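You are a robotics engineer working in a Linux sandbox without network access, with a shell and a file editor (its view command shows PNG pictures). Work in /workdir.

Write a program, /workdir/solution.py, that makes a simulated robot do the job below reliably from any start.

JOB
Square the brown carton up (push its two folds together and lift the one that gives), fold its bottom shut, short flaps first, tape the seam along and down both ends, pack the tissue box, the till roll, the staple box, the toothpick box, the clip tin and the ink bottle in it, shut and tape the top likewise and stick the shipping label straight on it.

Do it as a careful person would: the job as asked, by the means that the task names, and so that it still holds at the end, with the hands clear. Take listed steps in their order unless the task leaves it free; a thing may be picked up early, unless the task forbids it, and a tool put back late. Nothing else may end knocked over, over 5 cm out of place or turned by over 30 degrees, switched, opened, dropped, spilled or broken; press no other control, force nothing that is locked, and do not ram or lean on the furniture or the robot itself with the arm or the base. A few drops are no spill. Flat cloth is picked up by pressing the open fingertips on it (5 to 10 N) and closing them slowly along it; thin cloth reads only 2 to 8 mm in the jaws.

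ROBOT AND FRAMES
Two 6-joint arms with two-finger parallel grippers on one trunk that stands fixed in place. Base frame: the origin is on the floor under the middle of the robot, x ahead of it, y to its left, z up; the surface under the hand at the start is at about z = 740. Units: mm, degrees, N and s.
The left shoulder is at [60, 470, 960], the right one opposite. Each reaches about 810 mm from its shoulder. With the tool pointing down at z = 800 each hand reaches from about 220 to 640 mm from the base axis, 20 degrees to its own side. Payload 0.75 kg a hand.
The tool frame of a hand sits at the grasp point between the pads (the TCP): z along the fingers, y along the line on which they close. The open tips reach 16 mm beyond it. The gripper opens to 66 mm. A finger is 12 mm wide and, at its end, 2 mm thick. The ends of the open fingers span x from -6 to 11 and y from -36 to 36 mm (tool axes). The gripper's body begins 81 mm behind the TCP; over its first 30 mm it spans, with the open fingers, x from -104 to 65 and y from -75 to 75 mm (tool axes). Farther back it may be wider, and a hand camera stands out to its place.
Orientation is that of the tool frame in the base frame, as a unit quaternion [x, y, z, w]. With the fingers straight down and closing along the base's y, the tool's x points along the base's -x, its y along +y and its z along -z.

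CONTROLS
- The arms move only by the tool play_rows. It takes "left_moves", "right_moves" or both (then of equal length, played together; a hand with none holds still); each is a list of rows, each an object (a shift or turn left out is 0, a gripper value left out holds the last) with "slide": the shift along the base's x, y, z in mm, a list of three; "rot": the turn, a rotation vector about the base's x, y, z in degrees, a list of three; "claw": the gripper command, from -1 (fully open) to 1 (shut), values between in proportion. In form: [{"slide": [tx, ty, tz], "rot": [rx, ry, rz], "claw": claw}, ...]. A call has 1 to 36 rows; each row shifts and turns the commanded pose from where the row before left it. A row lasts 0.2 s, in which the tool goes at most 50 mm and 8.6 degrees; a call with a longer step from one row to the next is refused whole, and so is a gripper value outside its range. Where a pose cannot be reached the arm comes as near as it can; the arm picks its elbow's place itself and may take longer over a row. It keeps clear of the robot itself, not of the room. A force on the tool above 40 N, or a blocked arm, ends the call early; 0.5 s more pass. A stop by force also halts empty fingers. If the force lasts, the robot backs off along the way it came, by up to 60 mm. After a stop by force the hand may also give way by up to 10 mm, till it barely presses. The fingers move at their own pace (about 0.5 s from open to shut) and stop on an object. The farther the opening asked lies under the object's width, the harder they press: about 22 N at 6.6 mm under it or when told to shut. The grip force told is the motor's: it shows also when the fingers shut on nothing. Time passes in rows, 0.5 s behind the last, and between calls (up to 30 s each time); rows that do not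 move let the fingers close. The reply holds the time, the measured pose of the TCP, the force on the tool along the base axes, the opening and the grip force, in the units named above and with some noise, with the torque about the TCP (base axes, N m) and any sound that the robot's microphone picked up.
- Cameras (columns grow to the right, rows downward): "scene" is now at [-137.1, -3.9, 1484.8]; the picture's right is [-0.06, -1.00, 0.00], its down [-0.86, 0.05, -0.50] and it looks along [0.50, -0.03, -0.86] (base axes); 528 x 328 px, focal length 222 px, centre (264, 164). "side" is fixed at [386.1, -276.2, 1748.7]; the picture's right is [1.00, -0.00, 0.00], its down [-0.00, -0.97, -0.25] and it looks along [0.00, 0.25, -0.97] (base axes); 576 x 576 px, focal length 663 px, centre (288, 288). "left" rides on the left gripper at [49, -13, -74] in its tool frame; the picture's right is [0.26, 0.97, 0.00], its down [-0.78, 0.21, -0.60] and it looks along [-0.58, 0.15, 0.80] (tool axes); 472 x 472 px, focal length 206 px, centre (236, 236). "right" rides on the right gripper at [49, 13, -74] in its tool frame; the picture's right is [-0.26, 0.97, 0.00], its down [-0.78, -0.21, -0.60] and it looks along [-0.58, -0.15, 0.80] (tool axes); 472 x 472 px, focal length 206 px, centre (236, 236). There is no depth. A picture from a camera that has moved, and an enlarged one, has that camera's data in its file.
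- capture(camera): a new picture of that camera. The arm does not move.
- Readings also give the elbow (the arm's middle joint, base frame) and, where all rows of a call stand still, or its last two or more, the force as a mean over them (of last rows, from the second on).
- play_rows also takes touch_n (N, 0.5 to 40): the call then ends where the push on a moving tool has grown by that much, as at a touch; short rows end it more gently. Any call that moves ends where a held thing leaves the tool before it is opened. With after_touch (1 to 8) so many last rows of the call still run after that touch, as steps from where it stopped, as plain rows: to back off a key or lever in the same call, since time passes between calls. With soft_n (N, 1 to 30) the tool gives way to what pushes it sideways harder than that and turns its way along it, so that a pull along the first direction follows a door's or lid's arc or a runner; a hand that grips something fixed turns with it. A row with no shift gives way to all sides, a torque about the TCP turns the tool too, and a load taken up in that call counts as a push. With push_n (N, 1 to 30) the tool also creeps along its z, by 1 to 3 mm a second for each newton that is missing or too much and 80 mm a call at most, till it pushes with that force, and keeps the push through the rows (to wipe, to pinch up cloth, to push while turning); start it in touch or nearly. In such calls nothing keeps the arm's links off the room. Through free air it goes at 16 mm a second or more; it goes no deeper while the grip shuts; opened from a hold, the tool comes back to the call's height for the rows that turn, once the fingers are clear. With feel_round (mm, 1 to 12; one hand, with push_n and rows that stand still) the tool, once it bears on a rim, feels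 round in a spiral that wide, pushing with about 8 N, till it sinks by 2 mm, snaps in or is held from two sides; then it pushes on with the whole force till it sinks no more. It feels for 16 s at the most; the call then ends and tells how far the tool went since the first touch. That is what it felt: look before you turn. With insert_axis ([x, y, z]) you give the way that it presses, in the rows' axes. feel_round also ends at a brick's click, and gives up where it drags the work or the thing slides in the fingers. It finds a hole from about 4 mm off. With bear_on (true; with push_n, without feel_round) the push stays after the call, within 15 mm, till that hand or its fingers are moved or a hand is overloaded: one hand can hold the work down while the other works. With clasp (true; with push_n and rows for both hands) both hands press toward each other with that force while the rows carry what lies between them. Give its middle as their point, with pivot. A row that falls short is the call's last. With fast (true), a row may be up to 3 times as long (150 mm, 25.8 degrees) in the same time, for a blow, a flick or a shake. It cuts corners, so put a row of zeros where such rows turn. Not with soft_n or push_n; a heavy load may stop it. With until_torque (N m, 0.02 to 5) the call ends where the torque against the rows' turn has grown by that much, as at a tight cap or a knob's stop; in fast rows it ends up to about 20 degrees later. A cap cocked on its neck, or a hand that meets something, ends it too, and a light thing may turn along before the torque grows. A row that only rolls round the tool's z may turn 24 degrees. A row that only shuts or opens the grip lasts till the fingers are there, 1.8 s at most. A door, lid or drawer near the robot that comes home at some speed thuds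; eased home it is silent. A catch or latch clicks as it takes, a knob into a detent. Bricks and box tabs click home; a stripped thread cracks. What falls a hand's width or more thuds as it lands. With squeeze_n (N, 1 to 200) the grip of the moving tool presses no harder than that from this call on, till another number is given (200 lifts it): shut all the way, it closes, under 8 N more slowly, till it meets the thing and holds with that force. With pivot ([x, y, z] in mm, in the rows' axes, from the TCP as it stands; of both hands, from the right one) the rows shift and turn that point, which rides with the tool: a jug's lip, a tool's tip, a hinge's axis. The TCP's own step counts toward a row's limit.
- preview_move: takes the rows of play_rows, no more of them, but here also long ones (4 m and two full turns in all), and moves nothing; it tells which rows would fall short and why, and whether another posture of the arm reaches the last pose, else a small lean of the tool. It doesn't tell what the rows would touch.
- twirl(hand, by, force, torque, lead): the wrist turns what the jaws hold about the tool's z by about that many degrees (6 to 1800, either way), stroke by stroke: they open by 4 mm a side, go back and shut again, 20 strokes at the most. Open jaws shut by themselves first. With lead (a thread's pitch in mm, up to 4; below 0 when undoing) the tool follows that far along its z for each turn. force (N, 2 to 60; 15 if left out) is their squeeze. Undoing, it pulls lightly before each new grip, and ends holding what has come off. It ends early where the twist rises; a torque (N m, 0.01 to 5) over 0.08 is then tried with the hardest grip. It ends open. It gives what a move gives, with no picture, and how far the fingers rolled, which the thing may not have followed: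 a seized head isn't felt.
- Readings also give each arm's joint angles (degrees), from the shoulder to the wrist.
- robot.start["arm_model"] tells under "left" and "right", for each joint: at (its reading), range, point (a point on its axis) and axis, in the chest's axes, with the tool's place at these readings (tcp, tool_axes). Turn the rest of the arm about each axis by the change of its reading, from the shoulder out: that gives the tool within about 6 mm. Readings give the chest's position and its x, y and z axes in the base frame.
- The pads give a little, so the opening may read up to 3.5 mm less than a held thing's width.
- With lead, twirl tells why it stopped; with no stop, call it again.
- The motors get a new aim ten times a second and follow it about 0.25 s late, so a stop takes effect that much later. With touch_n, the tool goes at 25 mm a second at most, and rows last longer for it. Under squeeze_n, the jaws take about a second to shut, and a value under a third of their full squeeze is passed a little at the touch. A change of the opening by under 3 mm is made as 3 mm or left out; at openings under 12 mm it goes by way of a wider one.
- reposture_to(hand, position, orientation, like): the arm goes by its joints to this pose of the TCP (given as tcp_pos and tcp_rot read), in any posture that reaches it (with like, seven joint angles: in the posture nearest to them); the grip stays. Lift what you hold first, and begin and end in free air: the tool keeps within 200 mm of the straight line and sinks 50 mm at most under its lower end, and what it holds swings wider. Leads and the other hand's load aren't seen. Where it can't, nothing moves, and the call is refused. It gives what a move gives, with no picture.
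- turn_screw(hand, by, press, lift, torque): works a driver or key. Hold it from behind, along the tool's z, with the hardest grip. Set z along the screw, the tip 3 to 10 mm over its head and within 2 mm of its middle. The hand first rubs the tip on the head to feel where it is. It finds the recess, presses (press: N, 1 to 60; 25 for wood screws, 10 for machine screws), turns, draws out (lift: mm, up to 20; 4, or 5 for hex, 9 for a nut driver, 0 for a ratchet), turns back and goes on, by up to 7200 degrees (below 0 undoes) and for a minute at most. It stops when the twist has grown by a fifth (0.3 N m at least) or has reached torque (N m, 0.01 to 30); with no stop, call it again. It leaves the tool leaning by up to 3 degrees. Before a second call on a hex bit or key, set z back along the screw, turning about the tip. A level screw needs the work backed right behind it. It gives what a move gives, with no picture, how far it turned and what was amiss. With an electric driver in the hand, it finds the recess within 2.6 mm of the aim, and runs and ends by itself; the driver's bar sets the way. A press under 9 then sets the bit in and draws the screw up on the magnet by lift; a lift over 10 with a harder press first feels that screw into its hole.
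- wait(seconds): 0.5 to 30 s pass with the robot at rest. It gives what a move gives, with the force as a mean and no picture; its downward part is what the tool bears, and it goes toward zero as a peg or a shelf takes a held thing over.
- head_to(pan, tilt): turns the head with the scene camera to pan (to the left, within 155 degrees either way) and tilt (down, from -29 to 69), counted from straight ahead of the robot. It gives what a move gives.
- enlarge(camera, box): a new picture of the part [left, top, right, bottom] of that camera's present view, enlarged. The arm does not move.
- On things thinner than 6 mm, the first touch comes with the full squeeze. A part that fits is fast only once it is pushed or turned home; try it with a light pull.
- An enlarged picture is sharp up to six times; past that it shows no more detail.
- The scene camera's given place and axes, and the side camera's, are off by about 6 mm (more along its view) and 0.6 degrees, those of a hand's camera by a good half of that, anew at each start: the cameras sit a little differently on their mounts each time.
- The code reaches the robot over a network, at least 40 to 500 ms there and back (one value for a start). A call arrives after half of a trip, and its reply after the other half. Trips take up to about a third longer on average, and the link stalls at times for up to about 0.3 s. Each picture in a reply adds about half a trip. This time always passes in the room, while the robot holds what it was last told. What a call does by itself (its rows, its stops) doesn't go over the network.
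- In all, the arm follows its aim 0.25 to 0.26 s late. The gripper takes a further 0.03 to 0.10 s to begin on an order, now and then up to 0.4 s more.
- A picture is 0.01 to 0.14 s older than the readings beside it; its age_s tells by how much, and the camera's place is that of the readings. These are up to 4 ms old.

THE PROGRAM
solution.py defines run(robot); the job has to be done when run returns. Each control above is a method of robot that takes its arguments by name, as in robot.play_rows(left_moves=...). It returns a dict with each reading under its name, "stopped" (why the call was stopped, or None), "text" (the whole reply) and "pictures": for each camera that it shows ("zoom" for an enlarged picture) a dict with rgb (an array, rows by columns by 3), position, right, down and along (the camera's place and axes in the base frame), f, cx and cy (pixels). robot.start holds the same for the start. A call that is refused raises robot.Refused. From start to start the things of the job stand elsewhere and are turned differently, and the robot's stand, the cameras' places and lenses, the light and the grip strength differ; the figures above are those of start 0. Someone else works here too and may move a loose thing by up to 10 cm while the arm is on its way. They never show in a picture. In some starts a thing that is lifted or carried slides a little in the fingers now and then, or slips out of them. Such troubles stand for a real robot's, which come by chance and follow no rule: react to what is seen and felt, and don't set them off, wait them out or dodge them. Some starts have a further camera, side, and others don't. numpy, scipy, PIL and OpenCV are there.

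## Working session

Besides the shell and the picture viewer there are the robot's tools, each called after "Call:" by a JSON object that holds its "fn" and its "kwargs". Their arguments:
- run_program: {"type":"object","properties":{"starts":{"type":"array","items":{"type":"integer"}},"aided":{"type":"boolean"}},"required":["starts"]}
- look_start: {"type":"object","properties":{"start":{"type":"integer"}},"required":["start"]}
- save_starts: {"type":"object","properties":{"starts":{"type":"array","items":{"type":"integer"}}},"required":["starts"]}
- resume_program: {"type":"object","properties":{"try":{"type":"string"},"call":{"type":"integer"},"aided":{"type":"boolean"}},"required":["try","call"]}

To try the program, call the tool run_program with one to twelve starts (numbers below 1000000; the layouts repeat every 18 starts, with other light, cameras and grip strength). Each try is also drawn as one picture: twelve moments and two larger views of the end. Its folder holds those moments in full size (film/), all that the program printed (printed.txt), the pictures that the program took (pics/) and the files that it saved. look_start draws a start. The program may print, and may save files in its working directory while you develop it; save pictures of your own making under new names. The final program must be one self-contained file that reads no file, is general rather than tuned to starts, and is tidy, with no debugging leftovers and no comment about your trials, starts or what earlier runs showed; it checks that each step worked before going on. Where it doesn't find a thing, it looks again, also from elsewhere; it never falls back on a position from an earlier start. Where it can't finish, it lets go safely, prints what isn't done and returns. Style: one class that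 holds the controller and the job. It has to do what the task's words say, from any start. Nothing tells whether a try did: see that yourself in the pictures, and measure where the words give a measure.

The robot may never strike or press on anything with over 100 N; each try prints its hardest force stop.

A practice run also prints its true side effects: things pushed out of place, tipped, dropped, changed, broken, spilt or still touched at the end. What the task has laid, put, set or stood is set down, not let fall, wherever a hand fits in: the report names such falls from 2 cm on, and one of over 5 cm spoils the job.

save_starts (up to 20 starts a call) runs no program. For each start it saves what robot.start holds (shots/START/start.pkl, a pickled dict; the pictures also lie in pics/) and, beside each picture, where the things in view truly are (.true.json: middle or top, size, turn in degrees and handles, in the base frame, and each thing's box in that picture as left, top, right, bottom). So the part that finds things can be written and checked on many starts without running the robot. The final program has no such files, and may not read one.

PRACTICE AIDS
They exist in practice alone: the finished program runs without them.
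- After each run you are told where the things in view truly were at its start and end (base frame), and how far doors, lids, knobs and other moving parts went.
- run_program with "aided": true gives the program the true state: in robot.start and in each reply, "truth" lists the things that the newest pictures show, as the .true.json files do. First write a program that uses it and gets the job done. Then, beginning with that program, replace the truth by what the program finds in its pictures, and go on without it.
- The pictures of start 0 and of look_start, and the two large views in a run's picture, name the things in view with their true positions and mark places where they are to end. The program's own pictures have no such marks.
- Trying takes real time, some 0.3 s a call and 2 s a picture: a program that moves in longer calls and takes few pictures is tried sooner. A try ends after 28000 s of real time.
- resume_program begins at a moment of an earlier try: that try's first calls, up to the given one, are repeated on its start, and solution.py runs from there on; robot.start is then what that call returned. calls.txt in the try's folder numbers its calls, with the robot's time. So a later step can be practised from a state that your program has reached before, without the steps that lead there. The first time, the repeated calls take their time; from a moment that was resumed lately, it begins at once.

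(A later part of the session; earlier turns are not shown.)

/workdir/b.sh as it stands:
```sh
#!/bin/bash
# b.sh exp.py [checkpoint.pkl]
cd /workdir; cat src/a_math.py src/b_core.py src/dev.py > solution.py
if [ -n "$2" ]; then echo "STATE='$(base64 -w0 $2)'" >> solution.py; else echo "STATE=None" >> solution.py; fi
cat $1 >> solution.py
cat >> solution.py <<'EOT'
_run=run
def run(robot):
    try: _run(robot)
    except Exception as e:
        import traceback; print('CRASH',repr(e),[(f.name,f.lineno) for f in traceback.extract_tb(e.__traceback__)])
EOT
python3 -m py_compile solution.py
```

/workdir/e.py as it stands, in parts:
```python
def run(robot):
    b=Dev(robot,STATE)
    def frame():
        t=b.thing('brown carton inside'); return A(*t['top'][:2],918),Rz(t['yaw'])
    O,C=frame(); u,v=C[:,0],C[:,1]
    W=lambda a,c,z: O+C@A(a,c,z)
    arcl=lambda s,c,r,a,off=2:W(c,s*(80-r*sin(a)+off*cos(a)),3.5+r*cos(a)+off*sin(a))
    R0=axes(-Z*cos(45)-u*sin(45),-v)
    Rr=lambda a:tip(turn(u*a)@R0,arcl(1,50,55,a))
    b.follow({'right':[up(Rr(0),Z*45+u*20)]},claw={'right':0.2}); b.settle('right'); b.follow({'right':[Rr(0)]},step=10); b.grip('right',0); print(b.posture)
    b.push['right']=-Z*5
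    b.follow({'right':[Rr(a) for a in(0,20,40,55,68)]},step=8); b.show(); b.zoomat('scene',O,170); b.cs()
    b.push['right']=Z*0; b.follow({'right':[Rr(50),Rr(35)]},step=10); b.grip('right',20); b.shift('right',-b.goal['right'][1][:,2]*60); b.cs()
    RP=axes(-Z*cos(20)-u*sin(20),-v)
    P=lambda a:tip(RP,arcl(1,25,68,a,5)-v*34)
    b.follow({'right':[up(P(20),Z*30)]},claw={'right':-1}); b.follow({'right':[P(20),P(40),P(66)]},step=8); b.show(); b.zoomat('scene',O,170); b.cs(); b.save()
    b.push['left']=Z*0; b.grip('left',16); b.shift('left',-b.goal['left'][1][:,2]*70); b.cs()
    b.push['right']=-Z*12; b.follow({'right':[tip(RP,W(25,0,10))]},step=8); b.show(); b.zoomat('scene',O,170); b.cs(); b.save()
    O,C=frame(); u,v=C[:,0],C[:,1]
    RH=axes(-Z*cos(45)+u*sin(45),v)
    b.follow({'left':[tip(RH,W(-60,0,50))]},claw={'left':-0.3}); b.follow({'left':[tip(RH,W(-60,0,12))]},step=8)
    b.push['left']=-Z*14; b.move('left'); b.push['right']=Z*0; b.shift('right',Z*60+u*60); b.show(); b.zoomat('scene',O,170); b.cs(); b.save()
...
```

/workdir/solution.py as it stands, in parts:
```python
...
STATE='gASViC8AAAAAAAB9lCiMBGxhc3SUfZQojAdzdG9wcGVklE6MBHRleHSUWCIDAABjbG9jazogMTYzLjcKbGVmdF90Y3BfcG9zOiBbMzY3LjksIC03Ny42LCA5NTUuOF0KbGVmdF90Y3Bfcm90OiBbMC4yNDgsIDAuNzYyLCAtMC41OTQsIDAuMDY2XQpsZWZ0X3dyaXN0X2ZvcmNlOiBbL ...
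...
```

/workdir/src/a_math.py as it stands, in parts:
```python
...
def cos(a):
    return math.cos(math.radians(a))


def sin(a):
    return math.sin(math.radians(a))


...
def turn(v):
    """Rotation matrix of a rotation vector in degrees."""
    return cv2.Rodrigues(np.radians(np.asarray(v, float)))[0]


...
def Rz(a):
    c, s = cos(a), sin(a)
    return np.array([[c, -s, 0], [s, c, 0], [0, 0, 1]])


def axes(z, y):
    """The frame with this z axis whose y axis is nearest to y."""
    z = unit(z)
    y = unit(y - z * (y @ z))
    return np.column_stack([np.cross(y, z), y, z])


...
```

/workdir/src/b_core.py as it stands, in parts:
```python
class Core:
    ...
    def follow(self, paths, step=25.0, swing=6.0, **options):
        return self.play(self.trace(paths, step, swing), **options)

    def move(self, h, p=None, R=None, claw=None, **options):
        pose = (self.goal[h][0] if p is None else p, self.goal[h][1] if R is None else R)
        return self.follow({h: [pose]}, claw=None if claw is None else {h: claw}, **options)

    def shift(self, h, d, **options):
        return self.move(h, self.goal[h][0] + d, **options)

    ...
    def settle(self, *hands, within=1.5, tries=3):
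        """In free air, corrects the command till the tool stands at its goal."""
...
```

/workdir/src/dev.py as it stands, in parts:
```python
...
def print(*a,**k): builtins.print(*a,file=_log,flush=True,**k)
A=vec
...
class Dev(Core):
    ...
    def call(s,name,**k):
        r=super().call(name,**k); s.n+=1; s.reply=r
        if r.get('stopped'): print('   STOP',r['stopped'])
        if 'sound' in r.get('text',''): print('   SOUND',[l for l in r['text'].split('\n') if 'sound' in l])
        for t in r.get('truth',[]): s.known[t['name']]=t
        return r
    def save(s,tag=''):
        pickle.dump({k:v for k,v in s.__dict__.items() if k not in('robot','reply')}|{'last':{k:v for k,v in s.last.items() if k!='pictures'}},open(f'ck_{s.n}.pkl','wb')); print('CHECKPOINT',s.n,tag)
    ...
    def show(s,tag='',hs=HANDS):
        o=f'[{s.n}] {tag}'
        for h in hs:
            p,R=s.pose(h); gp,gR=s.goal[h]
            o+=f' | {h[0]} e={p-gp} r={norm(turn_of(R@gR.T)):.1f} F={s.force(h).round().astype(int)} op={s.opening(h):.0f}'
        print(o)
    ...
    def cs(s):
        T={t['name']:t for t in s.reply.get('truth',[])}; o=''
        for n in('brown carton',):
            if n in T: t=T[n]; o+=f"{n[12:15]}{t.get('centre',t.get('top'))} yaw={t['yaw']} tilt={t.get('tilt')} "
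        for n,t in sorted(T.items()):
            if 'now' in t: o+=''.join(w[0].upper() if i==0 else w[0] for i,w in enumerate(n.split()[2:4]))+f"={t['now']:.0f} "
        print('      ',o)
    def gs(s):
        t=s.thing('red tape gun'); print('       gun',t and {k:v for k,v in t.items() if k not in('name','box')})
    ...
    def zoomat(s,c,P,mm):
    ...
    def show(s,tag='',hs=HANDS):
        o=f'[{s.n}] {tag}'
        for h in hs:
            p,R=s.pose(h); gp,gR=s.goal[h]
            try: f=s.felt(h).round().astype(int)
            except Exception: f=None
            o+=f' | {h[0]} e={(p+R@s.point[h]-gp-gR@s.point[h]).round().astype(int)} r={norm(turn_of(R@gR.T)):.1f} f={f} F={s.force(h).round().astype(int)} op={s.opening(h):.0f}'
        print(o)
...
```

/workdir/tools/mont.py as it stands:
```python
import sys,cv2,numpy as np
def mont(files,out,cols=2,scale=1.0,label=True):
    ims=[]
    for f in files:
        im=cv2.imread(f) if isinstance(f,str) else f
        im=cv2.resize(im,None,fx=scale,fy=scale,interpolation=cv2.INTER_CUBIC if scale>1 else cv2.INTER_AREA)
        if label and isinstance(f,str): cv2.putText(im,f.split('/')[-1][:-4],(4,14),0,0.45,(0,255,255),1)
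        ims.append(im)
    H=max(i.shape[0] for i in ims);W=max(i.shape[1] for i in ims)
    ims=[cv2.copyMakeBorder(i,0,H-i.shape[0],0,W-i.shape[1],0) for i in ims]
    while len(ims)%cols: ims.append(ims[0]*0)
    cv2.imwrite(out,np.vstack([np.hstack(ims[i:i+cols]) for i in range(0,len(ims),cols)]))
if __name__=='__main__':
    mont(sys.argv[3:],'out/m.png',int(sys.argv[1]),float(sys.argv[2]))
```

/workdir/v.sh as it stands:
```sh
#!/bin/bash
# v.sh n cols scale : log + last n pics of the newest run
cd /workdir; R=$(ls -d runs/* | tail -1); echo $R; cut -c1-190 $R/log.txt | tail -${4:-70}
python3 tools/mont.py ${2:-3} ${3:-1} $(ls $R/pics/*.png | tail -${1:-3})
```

Call:
{"fn": "resume_program", "kwargs": {"try": "041_start0", "call": 112, "aided": true}}

```text
start 0: the program ran to its end; ended at 173 s after 4 calls; force stops 0; side effects: tc carton back bottom is still touched; tc carton front bottom is still touched; picture: runs/042_start0/film.png
truly, at the start (base frame, mm): brown carton middle [420.0, -77.0, 742.0], turned -102.0 degrees; tissue box middle [375.0, 215.0, 768.0], turned 78.0 degrees; brown carton inside top [376.0, -68.0, 823.0], turned -102.0 degrees; till roll middle [528.0, 184.0, 776.0], turned -12.0 degrees; staple box middle [355.0, 120.0, 761.0], turned 78.0 degrees; toothpick box middle [508.0, 88.0, 763.0], turned 78.0 degrees; clip tin middle [432.0, 104.0, 762.0], turned -12.0 degrees; ink bottle middle [451.0, 199.0, 779.0], turned -12.0 degrees; shipping label middle [474.0, 312.0, 823.0], turned -12.0 degrees; goods board middle [458.0, 233.0, 744.0], turned -12.0 degrees; label feeder middle [479.0, 337.0, 785.0], turned -12.0 degrees; brown carton left bottom flap middle [340.0, -34.0, 748.0], turned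 to 0.0 degrees (shut 90.0, open 0.0); brown carton front bottom flap middle [331.0, -58.0, 742.0], turned to 0.0 degrees (shut 90.0, open 0.0); brown carton back bottom flap middle [297.0, -214.0, 751.0], turned to 0.0 degrees (shut 90.0, open 0.0); brown carton left wall middle [425.0, -52.0, 748.0], turned to 2.0 degrees (shut 90.0, open 0.0); brown carton back wall middle [386.0, -233.0, 751.0], turned to 178.0 degrees (shut 90.0, open 0.0)
truly, at the end (base frame, mm): brown carton middle [329.0, -159.0, 871.0], turned -76.0 degrees; tissue box middle [375.0, 215.0, 768.0], turned 78.0 degrees; brown carton inside top [408.0, -139.0, 916.0], turned -76.0 degrees; till roll middle [528.0, 184.0, 776.0], turned -12.0 degrees; staple box middle [355.0, 120.0, 761.0], turned 78.0 degrees; toothpick box middle [508.0, 88.0, 763.0], turned 78.0 degrees; clip tin middle [432.0, 104.0, 762.0], turned -12.0 degrees; ink bottle middle [451.0, 199.0, 779.0], turned -12.0 degrees; shipping label middle [474.0, 312.0, 823.0], turned -12.0 degrees; brown carton left bottom flap middle [392.0, -71.0, 921.0], turned to 86.7 degrees (shut 90.0, open 0.0); brown carton back bottom flap middle [486.0, -113.0, 963.0], turned to -0.7 degrees (shut 90.0, open 0.0); brown carton front bottom flap middle [363.0, -150.0, 943.0], turned to 59.8 degrees (shut 90.0, open 0.0); brown carton left wall middle [381.0, -32.0, 871.0], turned to 91.9 degrees (shut 90.0, open 0.0); brown carton right bottom flap middle [422.0, -200.0, 919.0], turned to 88.9 degrees (shut 90.0, open 0.0); brown carton back wall middle [486.0, -113.0, 871.0], turned to 88.1 degrees (shut 90.0, open 0.0); brown carton right wall middle [434.0, -239.0, 871.0], turned to 91.9 degrees (shut 90.0, open 0.0)
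truly, parts that move: brown carton left bottom flap turns from 90 (shut) to 0 (open) degrees: 0 at the start, 0 to 112.3 on the way, 86.7 at the end; brown carton front bottom flap turns from 90 (shut) to 0 (open) degrees: 0 at the start, -1.3 to 59.8 on the way, 59.8 at the end; brown carton back bottom flap turns from 90 (shut) to 0 (open) degrees: 0 at the start, -1.5 to 0 on the way, -0.7 at the end; brown carton left wall turns from 90 (shut) to 0 (open) degrees: 2 at the start, 2 to 92.3 on the way, 91.9 at the end; brown carton back wall turns from 90 (shut) to 0 (open) degrees: 178 at the start, 87.7 to 178 on the way, 88.1 at the end; brown carton right bottom flap turns from 90 (shut) to 0 (open) degrees: 101.1 at the start, 88.9 to 109.8 on the way, 88.9 at the end; brown carton right wall turns from 90 (shut) to 0 (open) degrees: 92.3 at the start, 91.9 to 92.3 on the way, 91.9 at the end; brown carton left top flap turns from 90 (shut) to 0 (open) degrees: 0 at the start, 0 to 0 on the way, 0 at the end
```

```bash
cd /workdir && ./v.sh 5 3 1
```

```text
runs/042_start0
{'left': array([ 46.4,  40.1,  78.3,  91.2,  54. , -50.4]), 'right': array([ 18.1,  31.2,  69.7,  45.8,  79.5, -94.9])}
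CRASH Trouble('the right arm does not reach [ 453. -190.  965.] [  19.9    9.7  119.4   93.    40.4 -178.9]') [('run', 391), ('run', 367), ('follow', 242), ('trace', 236)]
```

View /workdir/out/m.png

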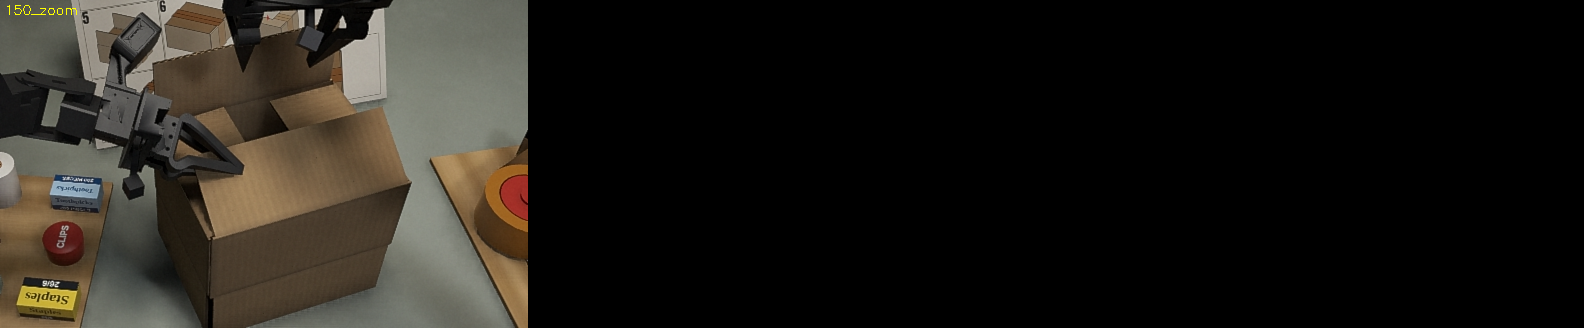

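```bash
cd /workdir && sed -i 's/R0=axes(-Z\*cos(45)-u\*sin(45),-v)/R0=axes(-Z*cos(45)-u*sin(45),v)/; s/RP=axes(-Z\*cos(20)-u\*sin(20),-v)/RP=axes(-Z*cos(20)-u*sin(20),v)/' e.py && ./b.sh e.py runs/041_start0/ck_112.pkl
```

```text
(no output)
```

Call:
{"fn": "resume_program", "kwargs": {"try": "041_start0", "call": 112, "aided": true}}

```text
start 0: the program ran to its end; ended at 222 s after 29 calls; force stops 0; side effects: tc carton back bottom is still touched; tc carton front bottom is still touched; tc gun is still touched; picture: runs/043_start0/film.png
truly, at the start (base frame, mm): brown carton middle [420.0, -77.0, 742.0], turned -102.0 degrees; tissue box middle [375.0, 215.0, 768.0], turned 78.0 degrees; brown carton inside top [376.0, -68.0, 823.0], turned -102.0 degrees; till roll middle [528.0, 184.0, 776.0], turned -12.0 degrees; staple box middle [355.0, 120.0, 761.0], turned 78.0 degrees; toothpick box middle [508.0, 88.0, 763.0], turned 78.0 degrees; clip tin middle [432.0, 104.0, 762.0], turned -12.0 degrees; ink bottle middle [451.0, 199.0, 779.0], turned -12.0 degrees; shipping label middle [474.0, 312.0, 823.0], turned -12.0 degrees; goods board middle [458.0, 233.0, 744.0], turned -12.0 degrees; label feeder middle [479.0, 337.0, 785.0], turned -12.0 degrees; brown carton left bottom flap middle [340.0, -34.0, 748.0], turned to 0.0 degrees (shut 90.0, open 0.0); brown carton front bottom flap middle [331.0, -58.0, 742.0], turned to 0.0 degrees (shut 90.0, open 0.0); brown carton back bottom flap middle [297.0, -214.0, 751.0], turned to 0.0 degrees (shut 90.0, open 0.0); brown carton left wall middle [425.0, -52.0, 748.0], turned to 2.0 degrees (shut 90.0, open 0.0); brown carton back wall middle [386.0, -233.0, 751.0],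 turned to 178.0 degrees (shut 90.0, open 0.0)
truly, at the end (base frame, mm): brown carton middle [321.0, -151.0, 871.0], turned -80.0 degrees; tissue box middle [375.0, 215.0, 768.0], turned 78.0 degrees; brown carton inside top [401.0, -136.0, 916.0], turned -80.0 degrees; till roll middle [528.0, 184.0, 776.0], turned -12.0 degrees; staple box middle [355.0, 120.0, 761.0], turned 78.0 degrees; toothpick box middle [508.0, 88.0, 763.0], turned 78.0 degrees; clip tin middle [432.0, 104.0, 762.0], turned -12.0 degrees; ink bottle middle [451.0, 199.0, 779.0], turned -12.0 degrees; shipping label middle [474.0, 312.0, 823.0], turned -12.0 degrees; brown carton left bottom flap middle [389.0, -71.0, 918.0], turned to 90.0 degrees (shut 90.0, open 0.0); brown carton left wall middle [382.0, -31.0, 871.0], turned to 89.8 degrees (shut 90.0, open 0.0); brown carton front bottom flap middle [361.0, -143.0, 922.0], turned to 90.3 degrees (shut 90.0, open 0.0); brown carton back bottom flap middle [442.0, -129.0, 922.0], turned to 90.3 degrees (shut 90.0, open 0.0); red tape gun middle [475.0, -460.0, 962.0], turned -56.0 degrees; brown carton back wall middle [482.0, -121.0, 871.0], turned to 90.2 degrees (shut 90.0, open 0.0); brown carton right bottom flap middle [413.0, -201.0, 918.0], turned to 90.0 degrees (shut 90.0, open 0.0)
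truly, parts that move: brown carton left bottom flap turns from 90 (shut) to 0 (open) degrees: 0 at the start, 0 to 90 on the way, 90 at the end; brown carton front bottom flap turns from 90 (shut) to 0 (open) degrees: 0 at the start, 0 to 90.3 on the way, 90.3 at the end; brown carton back bottom flap turns from 90 (shut) to 0 (open) degrees: 0 at the start, -1.4 to 90.3 on the way, 90.3 at the end; brown carton left wall turns from 90 (shut) to 0 (open) degrees: 2 at the start, 2 to 91.9 on the way, 89.8 at the end; brown carton back wall turns from 90 (shut) to 0 (open) degrees: 178 at the start, 88.1 to 178 on the way, 90.2 at the end; brown carton right bottom flap turns from 90 (shut) to 0 (open) degrees: 88.9 at the start, 87.2 to 90 on the way, 90 at the end; brown carton left top flap turns from 90 (shut) to 0 (open) degrees: 0 at the start, 0 to 0 on the way, 0 at the end; brown carton right wall turns from 90 (shut) to 0 (open) degrees: 91.9 at the start, 89.3 to 91.9 on the way, 89.8 at the end
```

```bash
cd /workdir && ./v.sh 5 3 1
```

```text
runs/043_start0
{'left': array([ 46.4,  40.1,  78.3,  91.2,  54. , -50.4]), 'right': array([18.1, 31.2, 69.7, 45.8, 79.5, 85.1])}
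[117]  | l e=[ 9  4 -5] r=1.2 f=[ 0 -1 -2] F=[0 1 6] op=4 | r e=[10 -5 21] r=2.4 f=[ 6  9 -7] F=[-1 -8 34] op=8
       [329.0, -158.0, 871.0] yaw=-76.0 tilt=88 Bb=49 Bw=91 Fb=68 Lb=89 Lw=89 Rb=88 Rw=89 
       [326.0, -159.0, 871.0] yaw=-76.0 tilt=90 Bb=24 Bw=90 Fb=64 Lb=88 Lw=90 Rb=88 Rw=90 
[123]  | l e=[ 3  2 -3] r=0.6 f=[ 1 -1 -3] F=[-2  2  7] op=3 | r e=[ 8  0 11] r=2.3 f=[-3  1 -5] F=[11  4  7] op=66
       [322.0, -160.0, 871.0] yaw=-76.0 tilt=90 Bb=49 Bw=90 Fb=64 Lb=88 Lw=90 Rb=88 Rw=90 
CHECKPOINT 124 
       [318.0, -151.0, 871.0] yaw=-80.0 tilt=90 Bb=50 Bw=90 Fb=52 Lb=87 Lw=90 Rb=87 Rw=90 
[127]  | l e=[4 2 0] r=0.7 f=[0 1 1] F=[ 8 -8 -4] op=16 | r e=[-2 -1 -5] r=1.1 f=[ 1  0 -6] F=[-5 -2 11] op=64
       [323.0, -150.0, 871.0] yaw=-80.0 tilt=90 Bb=90 Bw=90 Fb=90 Lb=90 Lw=90 Rb=90 Rw=90 
CHECKPOINT 128 
[132]  | l e=[-1  2  0] r=0.2 f=[ -1   1 -12] F=[-2  3 16] op=43 | r e=[ 0 -1  0] r=0.3 f=[-1 -1  1] F=[ 0  1 -5] op=66
       [321.0, -151.0, 871.0] yaw=-80.0 tilt=90 Bb=90 Bw=90 Fb=90 Lb=90 Lw=90 Rb=90 Rw=90 
CHECKPOINT 133 
21.8
       gun {'centre': [475.0, -460.0, 962.0], 'size': [307.0, 125.0, 58.0], 'yaw': -56.0, 'tilt': 89, 'foot_top_z': [807.0, 1118.0], 'handles': [[474.0, -474.0, 1056.0]]}
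(array([ 474.9, -477.4, 1062.1]), array([[-1. , -0.1,  0. ],
       [-0.1,  1. , -0. ],
       [ 0. , -0. , -1. ]]))
CHECKPOINT 141 
```

View /workdir/out/m.png

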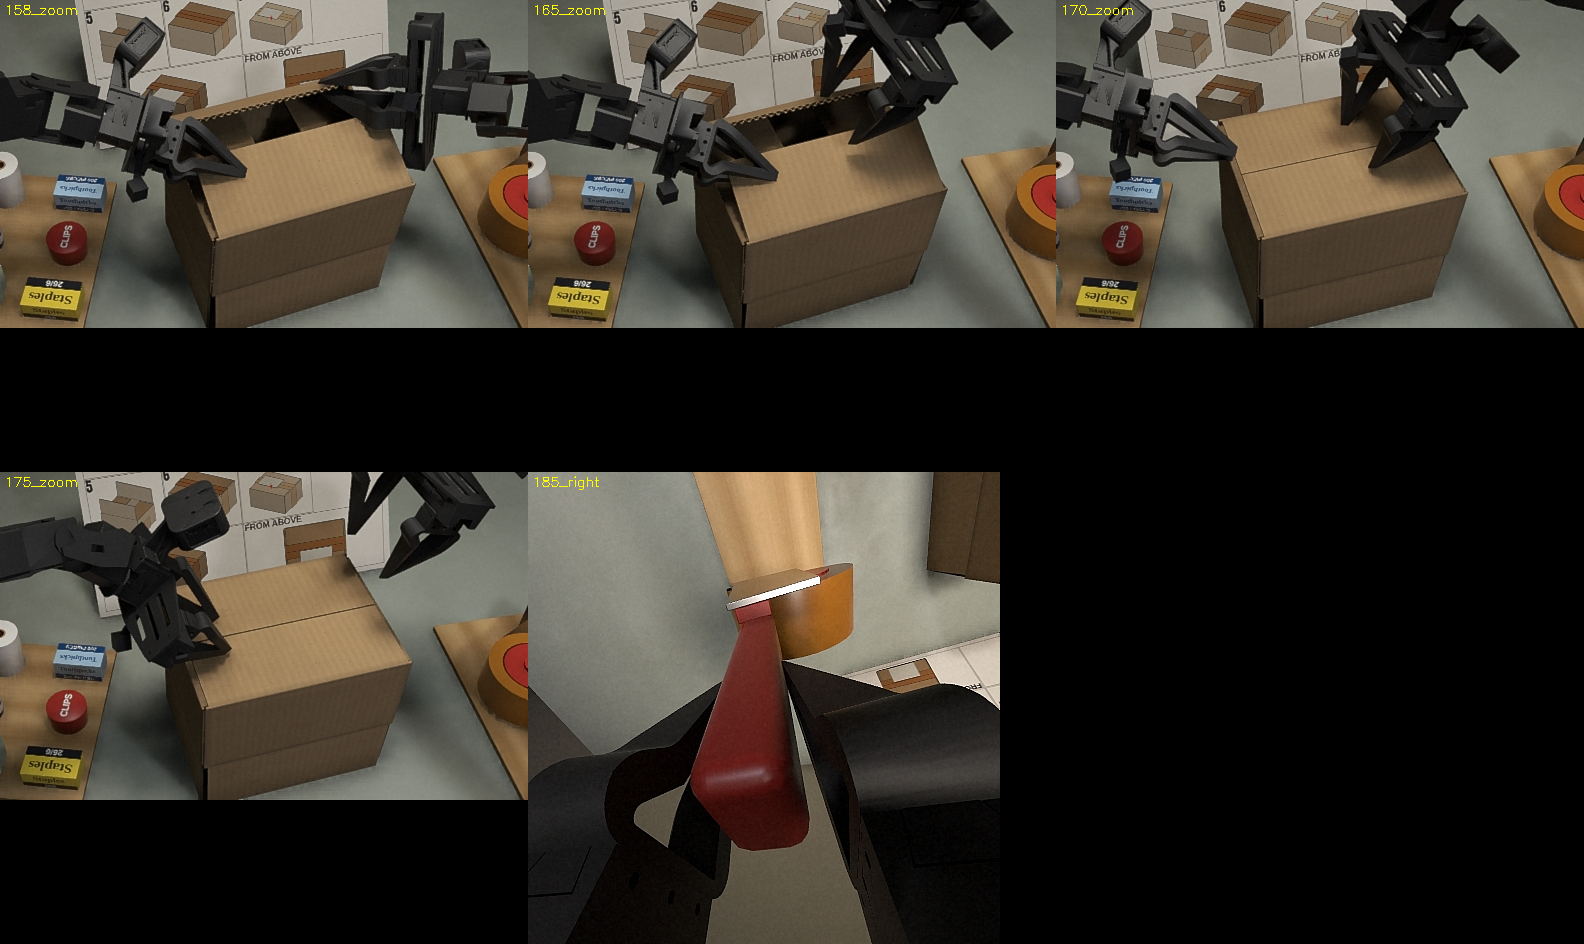

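```bash
cd /workdir
cat > e.py <<'EOF'
def run(robot):
    b=Dev(robot,STATE)
    O=A(401,-136,925); C=Rz(-80); u,v=C[:,0],C[:,1]; W=lambda a,c,z:O+C@A(a,c,z)
    ROL=A(0,-33,241.5); b.point['right']=ROL
    def G(p,lean,r=0):
        R=turn(u*r)@axes(-Z*cos(lean)-u*sin(lean),-u); return p-R@ROL,R
    b.shift('right',Z*130-X*60)
    b.move('right',*G(W(60,0,70),30)); b.move('right',*G(W(20,0,22),30)); b.settle('right'); b.show('above'); b.save()
    b.push['right']=-Z*7; b.move('right',*G(W(20,0,12),30),step=3,hold=2); b.show('press'); b.zoomat('left',W(20,0,10),60)
    for a in(40,60,80,100):
        b.move('right',*G(W(a,0,12),30),step=5); b.show(a)
    b.zoomat('left',W(70,0,10),70); b.zoomat('scene',W(50,0,0),120); b.gs(); b.cs(); b.save()
    print([ {k:v for k,v in t.items() if k!='box'} for t in b.reply['truth'] if 'tape' in t['name']])
    b.push['right']=Z*0; b.move('right',*G(W(110,0,60),30),step=6); b.show('lift'); b.zoomat('scene',W(50,0,0),120); b.gs(); b.save()
EOF
./b.sh e.py runs/043_start0/ck_141.pkl
```

```text
(no output)
```

Call:
{"fn": "resume_program", "kwargs": {"try": "043_start0", "call": 141, "aided": true}}

```text
start 0: the program ran to its end; ended at 242 s after 14 calls; force stops 0; side effects: tc carton back bottom is still touched; tc carton front bottom is still touched; tc gun is still touched; picture: runs/044_start0/film.png
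truly, at the start (base frame, mm): brown carton middle [420.0, -77.0, 742.0], turned -102.0 degrees; tissue box middle [375.0, 215.0, 768.0], turned 78.0 degrees; brown carton inside top [376.0, -68.0, 823.0], turned -102.0 degrees; till roll middle [528.0, 184.0, 776.0], turned -12.0 degrees; staple box middle [355.0, 120.0, 761.0], turned 78.0 degrees; toothpick box middle [508.0, 88.0, 763.0], turned 78.0 degrees; clip tin middle [432.0, 104.0, 762.0], turned -12.0 degrees; ink bottle middle [451.0, 199.0, 779.0], turned -12.0 degrees; shipping label middle [474.0, 312.0, 823.0], turned -12.0 degrees; goods board middle [458.0, 233.0, 744.0], turned -12.0 degrees; label feeder middle [479.0, 337.0, 785.0], turned -12.0 degrees; brown carton left bottom flap middle [340.0, -34.0, 748.0], turned to 0.0 degrees (shut 90.0, open 0.0); brown carton front bottom flap middle [331.0, -58.0, 742.0], turned to 0.0 degrees (shut 90.0, open 0.0); brown carton back bottom flap middle [297.0, -214.0, 751.0], turned to 0.0 degrees (shut 90.0, open 0.0); brown carton left wall middle [425.0, -52.0, 748.0], turned to 2.0 degrees (shut 90.0, open 0.0); brown carton back wall middle [386.0, -233.0, 751.0], turned to 178.0 degrees (shut 90.0, open 0.0)
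truly, at the end (base frame, mm): brown carton middle [320.0, -151.0, 871.0], turned -80.0 degrees; tissue box middle [375.0, 215.0, 768.0], turned 78.0 degrees; brown carton inside top [401.0, -136.0, 916.0], turned -80.0 degrees; till roll middle [528.0, 184.0, 776.0], turned -12.0 degrees; staple box middle [355.0, 120.0, 761.0], turned 78.0 degrees; toothpick box middle [508.0, 88.0, 763.0], turned 78.0 degrees; clip tin middle [432.0, 104.0, 762.0], turned -12.0 degrees; ink bottle middle [451.0, 199.0, 779.0], turned -12.0 degrees; shipping label middle [474.0, 312.0, 823.0], turned -12.0 degrees; brown carton left bottom flap middle [389.0, -71.0, 918.0], turned to 90.0 degrees (shut 90.0, open 0.0); brown carton left wall middle [382.0, -31.0, 871.0], turned to 89.8 degrees (shut 90.0, open 0.0); brown carton front bottom flap middle [360.0, -143.0, 922.0], turned to 90.3 degrees (shut 90.0, open 0.0); brown carton back bottom flap middle [442.0, -129.0, 922.0], turned to 90.3 degrees (shut 90.0, open 0.0); red tape gun middle [421.0, -268.0, 1135.0], turned 99.0 degrees; brown carton back wall middle [482.0, -121.0, 871.0], turned to 90.2 degrees (shut 90.0, open 0.0); brown carton right bottom flap middle [413.0, -201.0, 918.0], turned to 90.0 degrees (shut 90.0, open 0.0)
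truly, parts that move: brown carton left bottom flap turns from 90 (shut) to 0 (open) degrees: 0 at the start, 0 to 90 on the way, 90 at the end; brown carton front bottom flap turns from 90 (shut) to 0 (open) degrees: 0 at the start, 0 to 90.3 on the way, 90.3 at the end; brown carton back bottom flap turns from 90 (shut) to 0 (open) degrees: 0 at the start, -1.4 to 90.3 on the way, 90.3 at the end; brown carton left wall turns from 90 (shut) to 0 (open) degrees: 2 at the start, 2 to 91.9 on the way, 89.8 at the end; brown carton back wall turns from 90 (shut) to 0 (open) degrees: 178 at the start, 88.1 to 178 on the way, 90.2 at the end; brown carton right bottom flap turns from 90 (shut) to 0 (open) degrees: 88.9 at the start, 87.2 to 90 on the way, 90 at the end; brown carton left top flap turns from 90 (shut) to 0 (open) degrees: 0 at the start, 0 to 0 on the way, 0 at the end; brown carton right wall turns from 90 (shut) to 0 (open) degrees: 91.9 at the start, 89.3 to 91.9 on the way, 89.8 at the end
```

```bash
cd /workdir && ./v.sh 4 4 0.9
```

```text
runs/044_start0
[145] above | l e=[-3  2 -1] r=0.4 f=[  0   0 -12] F=[-1  2 16] op=43 | r e=[ 0 -1 -1] r=0.4 f=[ 0  1 -2] F=[8 4 1] op=22
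CHECKPOINT 145 
[146] press | l e=[-3  2 -1] r=0.4 f=[  0   0 -12] F=[-1  0 17] op=43 | r e=[  5 -11  -1] r=1.9 f=[ 0  1 -7] F=[ 8  3 10] op=22
[148] 40 | l e=[-3  2 -1] r=0.4 f=[  0   0 -12] F=[-1  2 17] op=43 | r e=[ 1 -8 -3] r=1.5 f=[ 0 -1 -2] F=[10  5  8] op=22
[149] 60 | l e=[-3  2 -1] r=0.4 f=[  0   0 -12] F=[-1  1 16] op=43 | r e=[ 1 -7 -3] r=1.2 f=[ 0 -1 -3] F=[9 4 9] op=22
[150] 80 | l e=[-3  2 -1] r=0.4 f=[  0   0 -12] F=[-1  2 17] op=43 | r e=[ 0 -8 -3] r=1.2 f=[ 0 -1 -3] F=[8 3 7] op=22
[151] 100 | l e=[-3  2 -1] r=0.4 f=[  0   0 -12] F=[-2  3 18] op=43 | r e=[ -1 -16  -6] r=2.4 f=[ 1  0 -2] F=[-5  0 -5] op=22
       gun {'centre': [421.0, -269.0, 1079.0], 'size': [307.0, 125.0, 58.0], 'yaw': 100.0, 'tilt': 90, 'foot_top_z': [914.0, 1244.0], 'handles': [[430.0, -327.0, 1154.0]]}
       [320.0, -151.0, 871.0] yaw=-80.0 tilt=90 Bb=90 Bw=90 Fb=90 Lb=90 Lw=90 Rb=90 
CHECKPOINT 153 
[{'name': 'red tape gun', 'centre': [421.0, -269.0, 1079.0], 'size': [307.0, 125.0, 58.0], 'yaw': 100.0, 'tilt': 90, 'foot_top_z': [914.0, 1244.0], 'handles': [[430.0, -327.0, 1154.0]]}]
[154] lift | l e=[-3  2 -1] r=0.4 f=[  0   0 -12] F=[-2  2 18] op=43 | r e=[-1  0  3] r=0.3 f=[ 0 -1  0] F=[-12  -1 -14] op=22
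       gun {'centre': [421.0, -268.0, 1135.0], 'size': [307.0, 125.0, 58.0], 'yaw': 99.0, 'tilt': 90, 'foot_top_z': [971.0, 1300.0], 'handles': [[431.0, -329.0, 1208.0]]}
CHECKPOINT 155 
```

View /workdir/out/m.png

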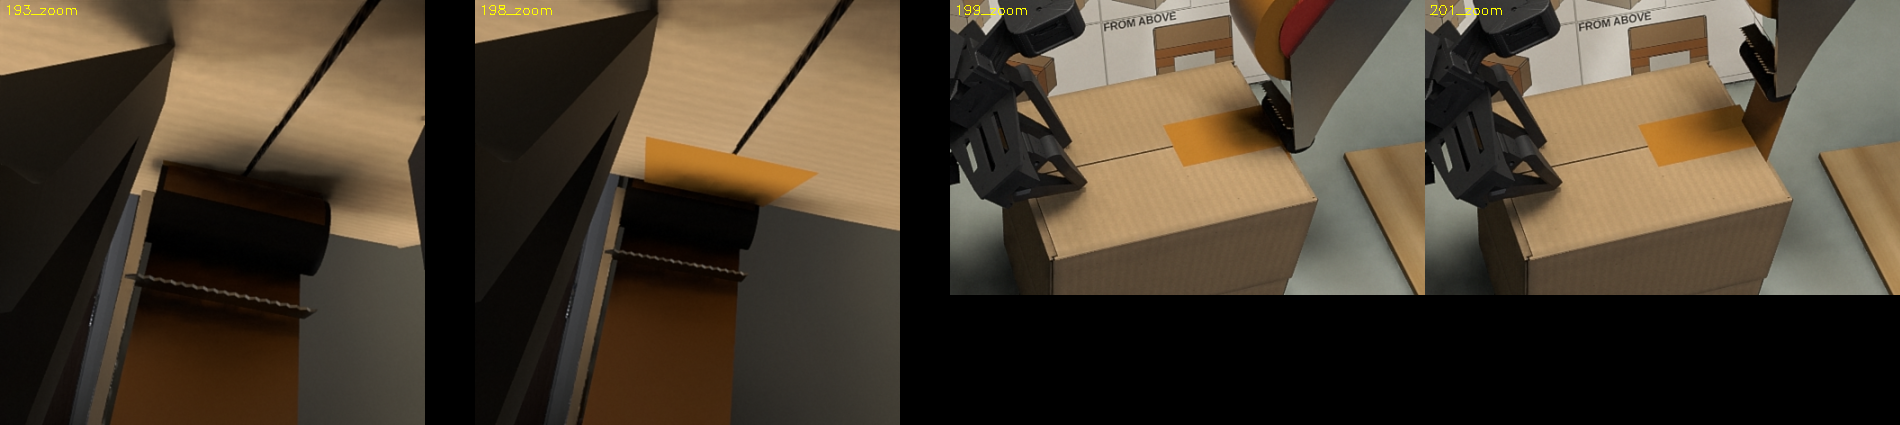

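```bash
cd /workdir
cat > e.py <<'EOF'
def run(robot):
    b=Dev(robot,STATE)
    O=A(401,-136,925); C=Rz(-80); u,v=C[:,0],C[:,1]; W=lambda a,c,z:O+C@A(a,c,z)
    ROL=A(0,-33,241.5); b.point['right']=ROL
    def G(p,lean,r=0):
        R=turn(u*r)@axes(-Z*cos(lean)-u*sin(lean),-u); return p-R@ROL,R
    def txt(): print([l for l in b.last['text'].split('\n') if not l.startswith(('left','right','chest','head','clock'))])
    b.follow({'right':[G(W(140,0,20),50),G(W(140,0,-45),60)]},step=10); b.show('down'); txt(); b.zoomat('scene',W(110,0,-10),70); b.zoomat('right',W(110,0,-20),70); b.save()
    for l in(45,35,25,15):
        b.move('right',*G(W(140,0,-45),l),step=12); b.show(l); txt(); b.zoomat('scene',W(110,0,-10),70)
    b.save()
    b.move('right',*G(W(160,0,-55),10),step=5); b.show('pull'); txt(); b.zoomat('scene',W(110,0,-10),70)
    b.move('right',*G(W(200,0,-55),-10),step=10); b.show('pull'); txt(); b.zoomat('scene',W(130,0,-10),90); b.cs(); b.save()
EOF
./b.sh e.py runs/044_start0/ck_155.pkl
```

```text
(no output)
```

Call:
{"fn": "resume_program", "kwargs": {"try": "044_start0", "call": 155, "aided": true}}

```text
start 0: the program ran to its end; ended at 262 s after 15 calls; force stops 0; side effects: tc carton back bottom is still touched; tc carton front bottom is still touched; tc gun is still touched; picture: runs/045_start0/film.png
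truly, at the start (base frame, mm): brown carton middle [420.0, -77.0, 742.0], turned -102.0 degrees; tissue box middle [375.0, 215.0, 768.0], turned 78.0 degrees; brown carton inside top [376.0, -68.0, 823.0], turned -102.0 degrees; till roll middle [528.0, 184.0, 776.0], turned -12.0 degrees; staple box middle [355.0, 120.0, 761.0], turned 78.0 degrees; toothpick box middle [508.0, 88.0, 763.0], turned 78.0 degrees; clip tin middle [432.0, 104.0, 762.0], turned -12.0 degrees; ink bottle middle [451.0, 199.0, 779.0], turned -12.0 degrees; shipping label middle [474.0, 312.0, 823.0], turned -12.0 degrees; goods board middle [458.0, 233.0, 744.0], turned -12.0 degrees; label feeder middle [479.0, 337.0, 785.0], turned -12.0 degrees; brown carton left bottom flap middle [340.0, -34.0, 748.0], turned to 0.0 degrees (shut 90.0, open 0.0); brown carton front bottom flap middle [331.0, -58.0, 742.0], turned to 0.0 degrees (shut 90.0, open 0.0); brown carton back bottom flap middle [297.0, -214.0, 751.0], turned to 0.0 degrees (shut 90.0, open 0.0); brown carton left wall middle [425.0, -52.0, 748.0], turned to 2.0 degrees (shut 90.0, open 0.0); brown carton back wall middle [386.0, -233.0, 751.0], turned to 178.0 degrees (shut 90.0, open 0.0)
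truly, at the end (base frame, mm): brown carton middle [320.0, -151.0, 871.0], turned -80.0 degrees; tissue box middle [375.0, 215.0, 768.0], turned 78.0 degrees; brown carton inside top [401.0, -136.0, 916.0], turned -80.0 degrees; till roll middle [528.0, 184.0, 776.0], turned -12.0 degrees; staple box middle [355.0, 120.0, 761.0], turned 78.0 degrees; toothpick box middle [508.0, 88.0, 763.0], turned 78.0 degrees; clip tin middle [432.0, 104.0, 762.0], turned -12.0 degrees; ink bottle middle [451.0, 199.0, 779.0], turned -12.0 degrees; shipping label middle [474.0, 312.0, 823.0], turned -12.0 degrees; brown carton left bottom flap middle [389.0, -71.0, 918.0], turned to 90.0 degrees (shut 90.0, open 0.0); brown carton left wall middle [382.0, -31.0, 871.0], turned to 89.8 degrees (shut 90.0, open 0.0); brown carton front bottom flap middle [360.0, -143.0, 922.0], turned to 90.3 degrees (shut 90.0, open 0.0); brown carton back bottom flap middle [441.0, -129.0, 922.0], turned to 90.3 degrees (shut 90.0, open 0.0); red tape gun middle [424.0, -263.0, 1008.0], turned -73.0 degrees; brown carton back wall middle [481.0, -121.0, 871.0], turned to 90.2 degrees (shut 90.0, open 0.0); brown carton right bottom flap middle [413.0, -201.0, 918.0], turned to 90.0 degrees (shut 90.0, open 0.0)
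truly, parts that move: brown carton left bottom flap turns from 90 (shut) to 0 (open) degrees: 0 at the start, 0 to 90 on the way, 90 at the end; brown carton front bottom flap turns from 90 (shut) to 0 (open) degrees: 0 at the start, 0 to 90.3 on the way, 90.3 at the end; brown carton back bottom flap turns from 90 (shut) to 0 (open) degrees: 0 at the start, 0 to 90.3 on the way, 90.3 at the end; brown carton left wall turns from 90 (shut) to 0 (open) degrees: 2 at the start, 2 to 89.8 on the way, 89.8 at the end; brown carton back wall turns from 90 (shut) to 0 (open) degrees: 178 at the start, 90.2 to 178 on the way, 90.2 at the end; brown carton right bottom flap turns from 90 (shut) to 0 (open) degrees: 90 at the start, 90 to 90 on the way, 90 at the end
```

```bash
cd /workdir && ./v.sh 8 4 0.85
```

```text
runs/045_start0
[156] down | l e=[-3  2 -1] r=0.4 f=[  0   0 -12] F=[-2  3 18] op=43 | r e=[2 0 2] r=0.5 f=[ 0  0 -1] F=[1 1 0] op=22
[]
CHECKPOINT 158 
[159] 45 | l e=[-3  2 -1] r=0.4 f=[  0   0 -12] F=[-1  0 17] op=43 | r e=[1 1 1] r=0.3 f=[ 0  1 -3] F=[ 1  0 -8] op=22
[]
[161] 35 | l e=[-3  2 -1] r=0.4 f=[  0   0 -12] F=[-2  1 17] op=43 | r e=[2 2 1] r=0.4 f=[-1  0 -2] F=[ 3  0 -8] op=22
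[]
[163] 25 | l e=[-3  2 -1] r=0.4 f=[  0   0 -12] F=[-1  2 17] op=43 | r e=[1 0 2] r=0.3 f=[ 0  0 -3] F=[ 0  0 -8] op=22
[]
[165] 15 | l e=[-3  2 -1] r=0.4 f=[  0   0 -12] F=[-2  2 18] op=43 | r e=[ 0 -1  2] r=0.2 f=[ 0  0 -4] F=[ -9  -3 -11] op=22
[]
CHECKPOINT 166 
[167] pull | l e=[-3  2 -1] r=0.4 f=[  0   0 -12] F=[-1  2 17] op=43 | r e=[ 5 -1  4] r=0.9 f=[ 0  0 -7] F=[ 1 -1  0] op=22
[]
[169] pull | l e=[-3  2 -1] r=0.4 f=[  0   0 -12] F=[-1  1 17] op=43 | r e=[ 6 -3  8] r=1.4 f=[-1  0  3] F=[-8 -7 -6] op=22
['heard: snap']
       [320.0, -151.0, 871.0] yaw=-80.0 tilt=90 Bb=90 Bw=90 Fb=90 Lb=90 Lw=90 Rb=90 
CHECKPOINT 170 
```

View /workdir/out/m.png

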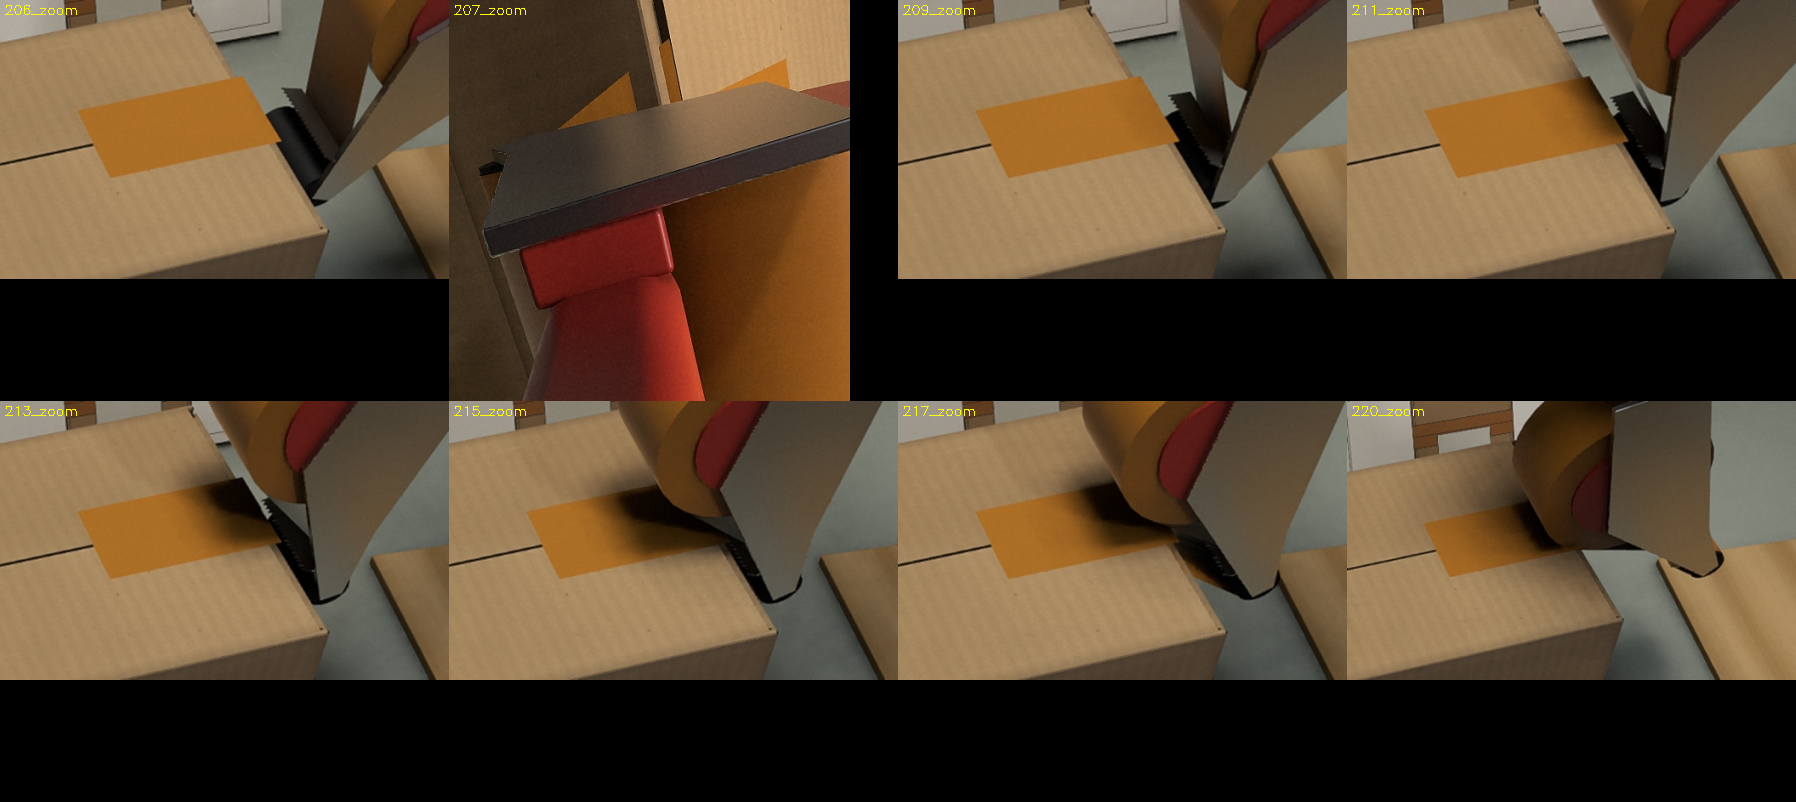

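```bash
cd /workdir && sed -i "s/if 'sound' in r.get('text',''): print('   SOUND',\[l for l in r\['text'\].split('\\\\n') if 'sound' in l\])/if r.get('heard'): print('   HEARD',r['heard'])/" src/dev.py && grep -n HEARD src/dev.py && cat > e.py <<'EOF'
def run(robot):
    b=Dev(robot,STATE)
    O=A(401,-136,925); C=Rz(-80); u,v=C[:,0],C[:,1]; W=lambda a,c,z:O+C@A(a,c,z)
    ROL=A(0,-33,241.5); b.point['right']=ROL
    def G(p,lean,r=0):
        R=turn(u*r)@axes(-Z*cos(lean)-u*sin(lean),-u); return p-R@ROL,R
    b.follow({'right':[G(W(230,0,-30),20),G(W(230,90,-30),60)]},step=15); b.zoomat('scene',W(110,0,-10),90); b.zoomat('right',W(110,0,-40),80); b.zoomat('side',W(110,0,-40),80); b.save()
    b.push['left']=Z*0; b.shift('left',Z*50,step=8); b.call('wait',seconds=3); b.zoomat('scene',W(0,0,-10),130); b.cs()
    b.call('wait',seconds=25); b.zoomat('scene',W(0,0,-10),130); b.cs(); b.zoomat('right',W(110,0,-40),80); b.save()
EOF
./b.sh e.py runs/045_start0/ck_170.pkl
```

```text
17:        if r.get('heard'): print('   HEARD',r['heard'])
```

Call:
{"fn": "resume_program", "kwargs": {"try": "045_start0", "call": 170, "aided": true}}

```text
start 0: the program ran to its end; ended at 262 s after 0 calls; force stops 0; side effects: tc carton back bottom is still touched; tc carton front bottom is still touched; tc gun is still touched; picture: runs/046_start0/film.png
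truly, at the start (base frame, mm): brown carton middle [420.0, -77.0, 742.0], turned -102.0 degrees; tissue box middle [375.0, 215.0, 768.0], turned 78.0 degrees; brown carton inside top [376.0, -68.0, 823.0], turned -102.0 degrees; till roll middle [528.0, 184.0, 776.0], turned -12.0 degrees; staple box middle [355.0, 120.0, 761.0], turned 78.0 degrees; toothpick box middle [508.0, 88.0, 763.0], turned 78.0 degrees; clip tin middle [432.0, 104.0, 762.0], turned -12.0 degrees; ink bottle middle [451.0, 199.0, 779.0], turned -12.0 degrees; shipping label middle [474.0, 312.0, 823.0], turned -12.0 degrees; goods board middle [458.0, 233.0, 744.0], turned -12.0 degrees; label feeder middle [479.0, 337.0, 785.0], turned -12.0 degrees; brown carton left bottom flap middle [340.0, -34.0, 748.0], turned to 0.0 degrees (shut 90.0, open 0.0); brown carton front bottom flap middle [331.0, -58.0, 742.0], turned to 0.0 degrees (shut 90.0, open 0.0); brown carton back bottom flap middle [297.0, -214.0, 751.0], turned to 0.0 degrees (shut 90.0, open 0.0); brown carton left wall middle [425.0, -52.0, 748.0], turned to 2.0 degrees (shut 90.0, open 0.0); brown carton back wall middle [386.0, -233.0, 751.0], turned to 178.0 degrees (shut 90.0, open 0.0)
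truly, at the end (base frame, mm): brown carton middle [320.0, -151.0, 871.0], turned -80.0 degrees; tissue box middle [375.0, 215.0, 768.0], turned 78.0 degrees; brown carton inside top [401.0, -136.0, 916.0], turned -80.0 degrees; till roll middle [528.0, 184.0, 776.0], turned -12.0 degrees; staple box middle [355.0, 120.0, 761.0], turned 78.0 degrees; toothpick box middle [508.0, 88.0, 763.0], turned 78.0 degrees; clip tin middle [432.0, 104.0, 762.0], turned -12.0 degrees; ink bottle middle [451.0, 199.0, 779.0], turned -12.0 degrees; shipping label middle [474.0, 312.0, 823.0], turned -12.0 degrees; brown carton left bottom flap middle [389.0, -71.0, 918.0], turned to 90.0 degrees (shut 90.0, open 0.0); brown carton left wall middle [382.0, -31.0, 871.0], turned to 89.8 degrees (shut 90.0, open 0.0); brown carton front bottom flap middle [360.0, -143.0, 922.0], turned to 90.3 degrees (shut 90.0, open 0.0); brown carton back bottom flap middle [441.0, -129.0, 922.0], turned to 90.3 degrees (shut 90.0, open 0.0); red tape gun middle [424.0, -263.0, 1008.0], turned -73.0 degrees; brown carton back wall middle [481.0, -121.0, 871.0], turned to 90.2 degrees (shut 90.0, open 0.0); brown carton right bottom flap middle [413.0, -201.0, 918.0], turned to 90.0 degrees (shut 90.0, open 0.0)
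truly, parts that move: brown carton left bottom flap turns from 90 (shut) to 0 (open) degrees: 0 at the start, 0 to 90 on the way, 90 at the end; brown carton front bottom flap turns from 90 (shut) to 0 (open) degrees: 0 at the start, 0 to 90.3 on the way, 90.3 at the end; brown carton back bottom flap turns from 90 (shut) to 0 (open) degrees: 0 at the start, 0 to 90.3 on the way, 90.3 at the end; brown carton left wall turns from 90 (shut) to 0 (open) degrees: 2 at the start, 2 to 89.8 on the way, 89.8 at the end; brown carton back wall turns from 90 (shut) to 0 (open) degrees: 178 at the start, 90.2 to 178 on the way, 90.2 at the end; brown carton right bottom flap turns from 90 (shut) to 0 (open) degrees: 90 at the start, 90 to 90 on the way, 90 at the end
```

```bash
cd /workdir && ./v.sh 6 3 0.8
```

```text
runs/046_start0
CRASH Trouble('the right arm does not reach [ 563. -537. 1044.] None') [('run', 367), ('run', 362), ('follow', 242), ('trace', 236)]
```

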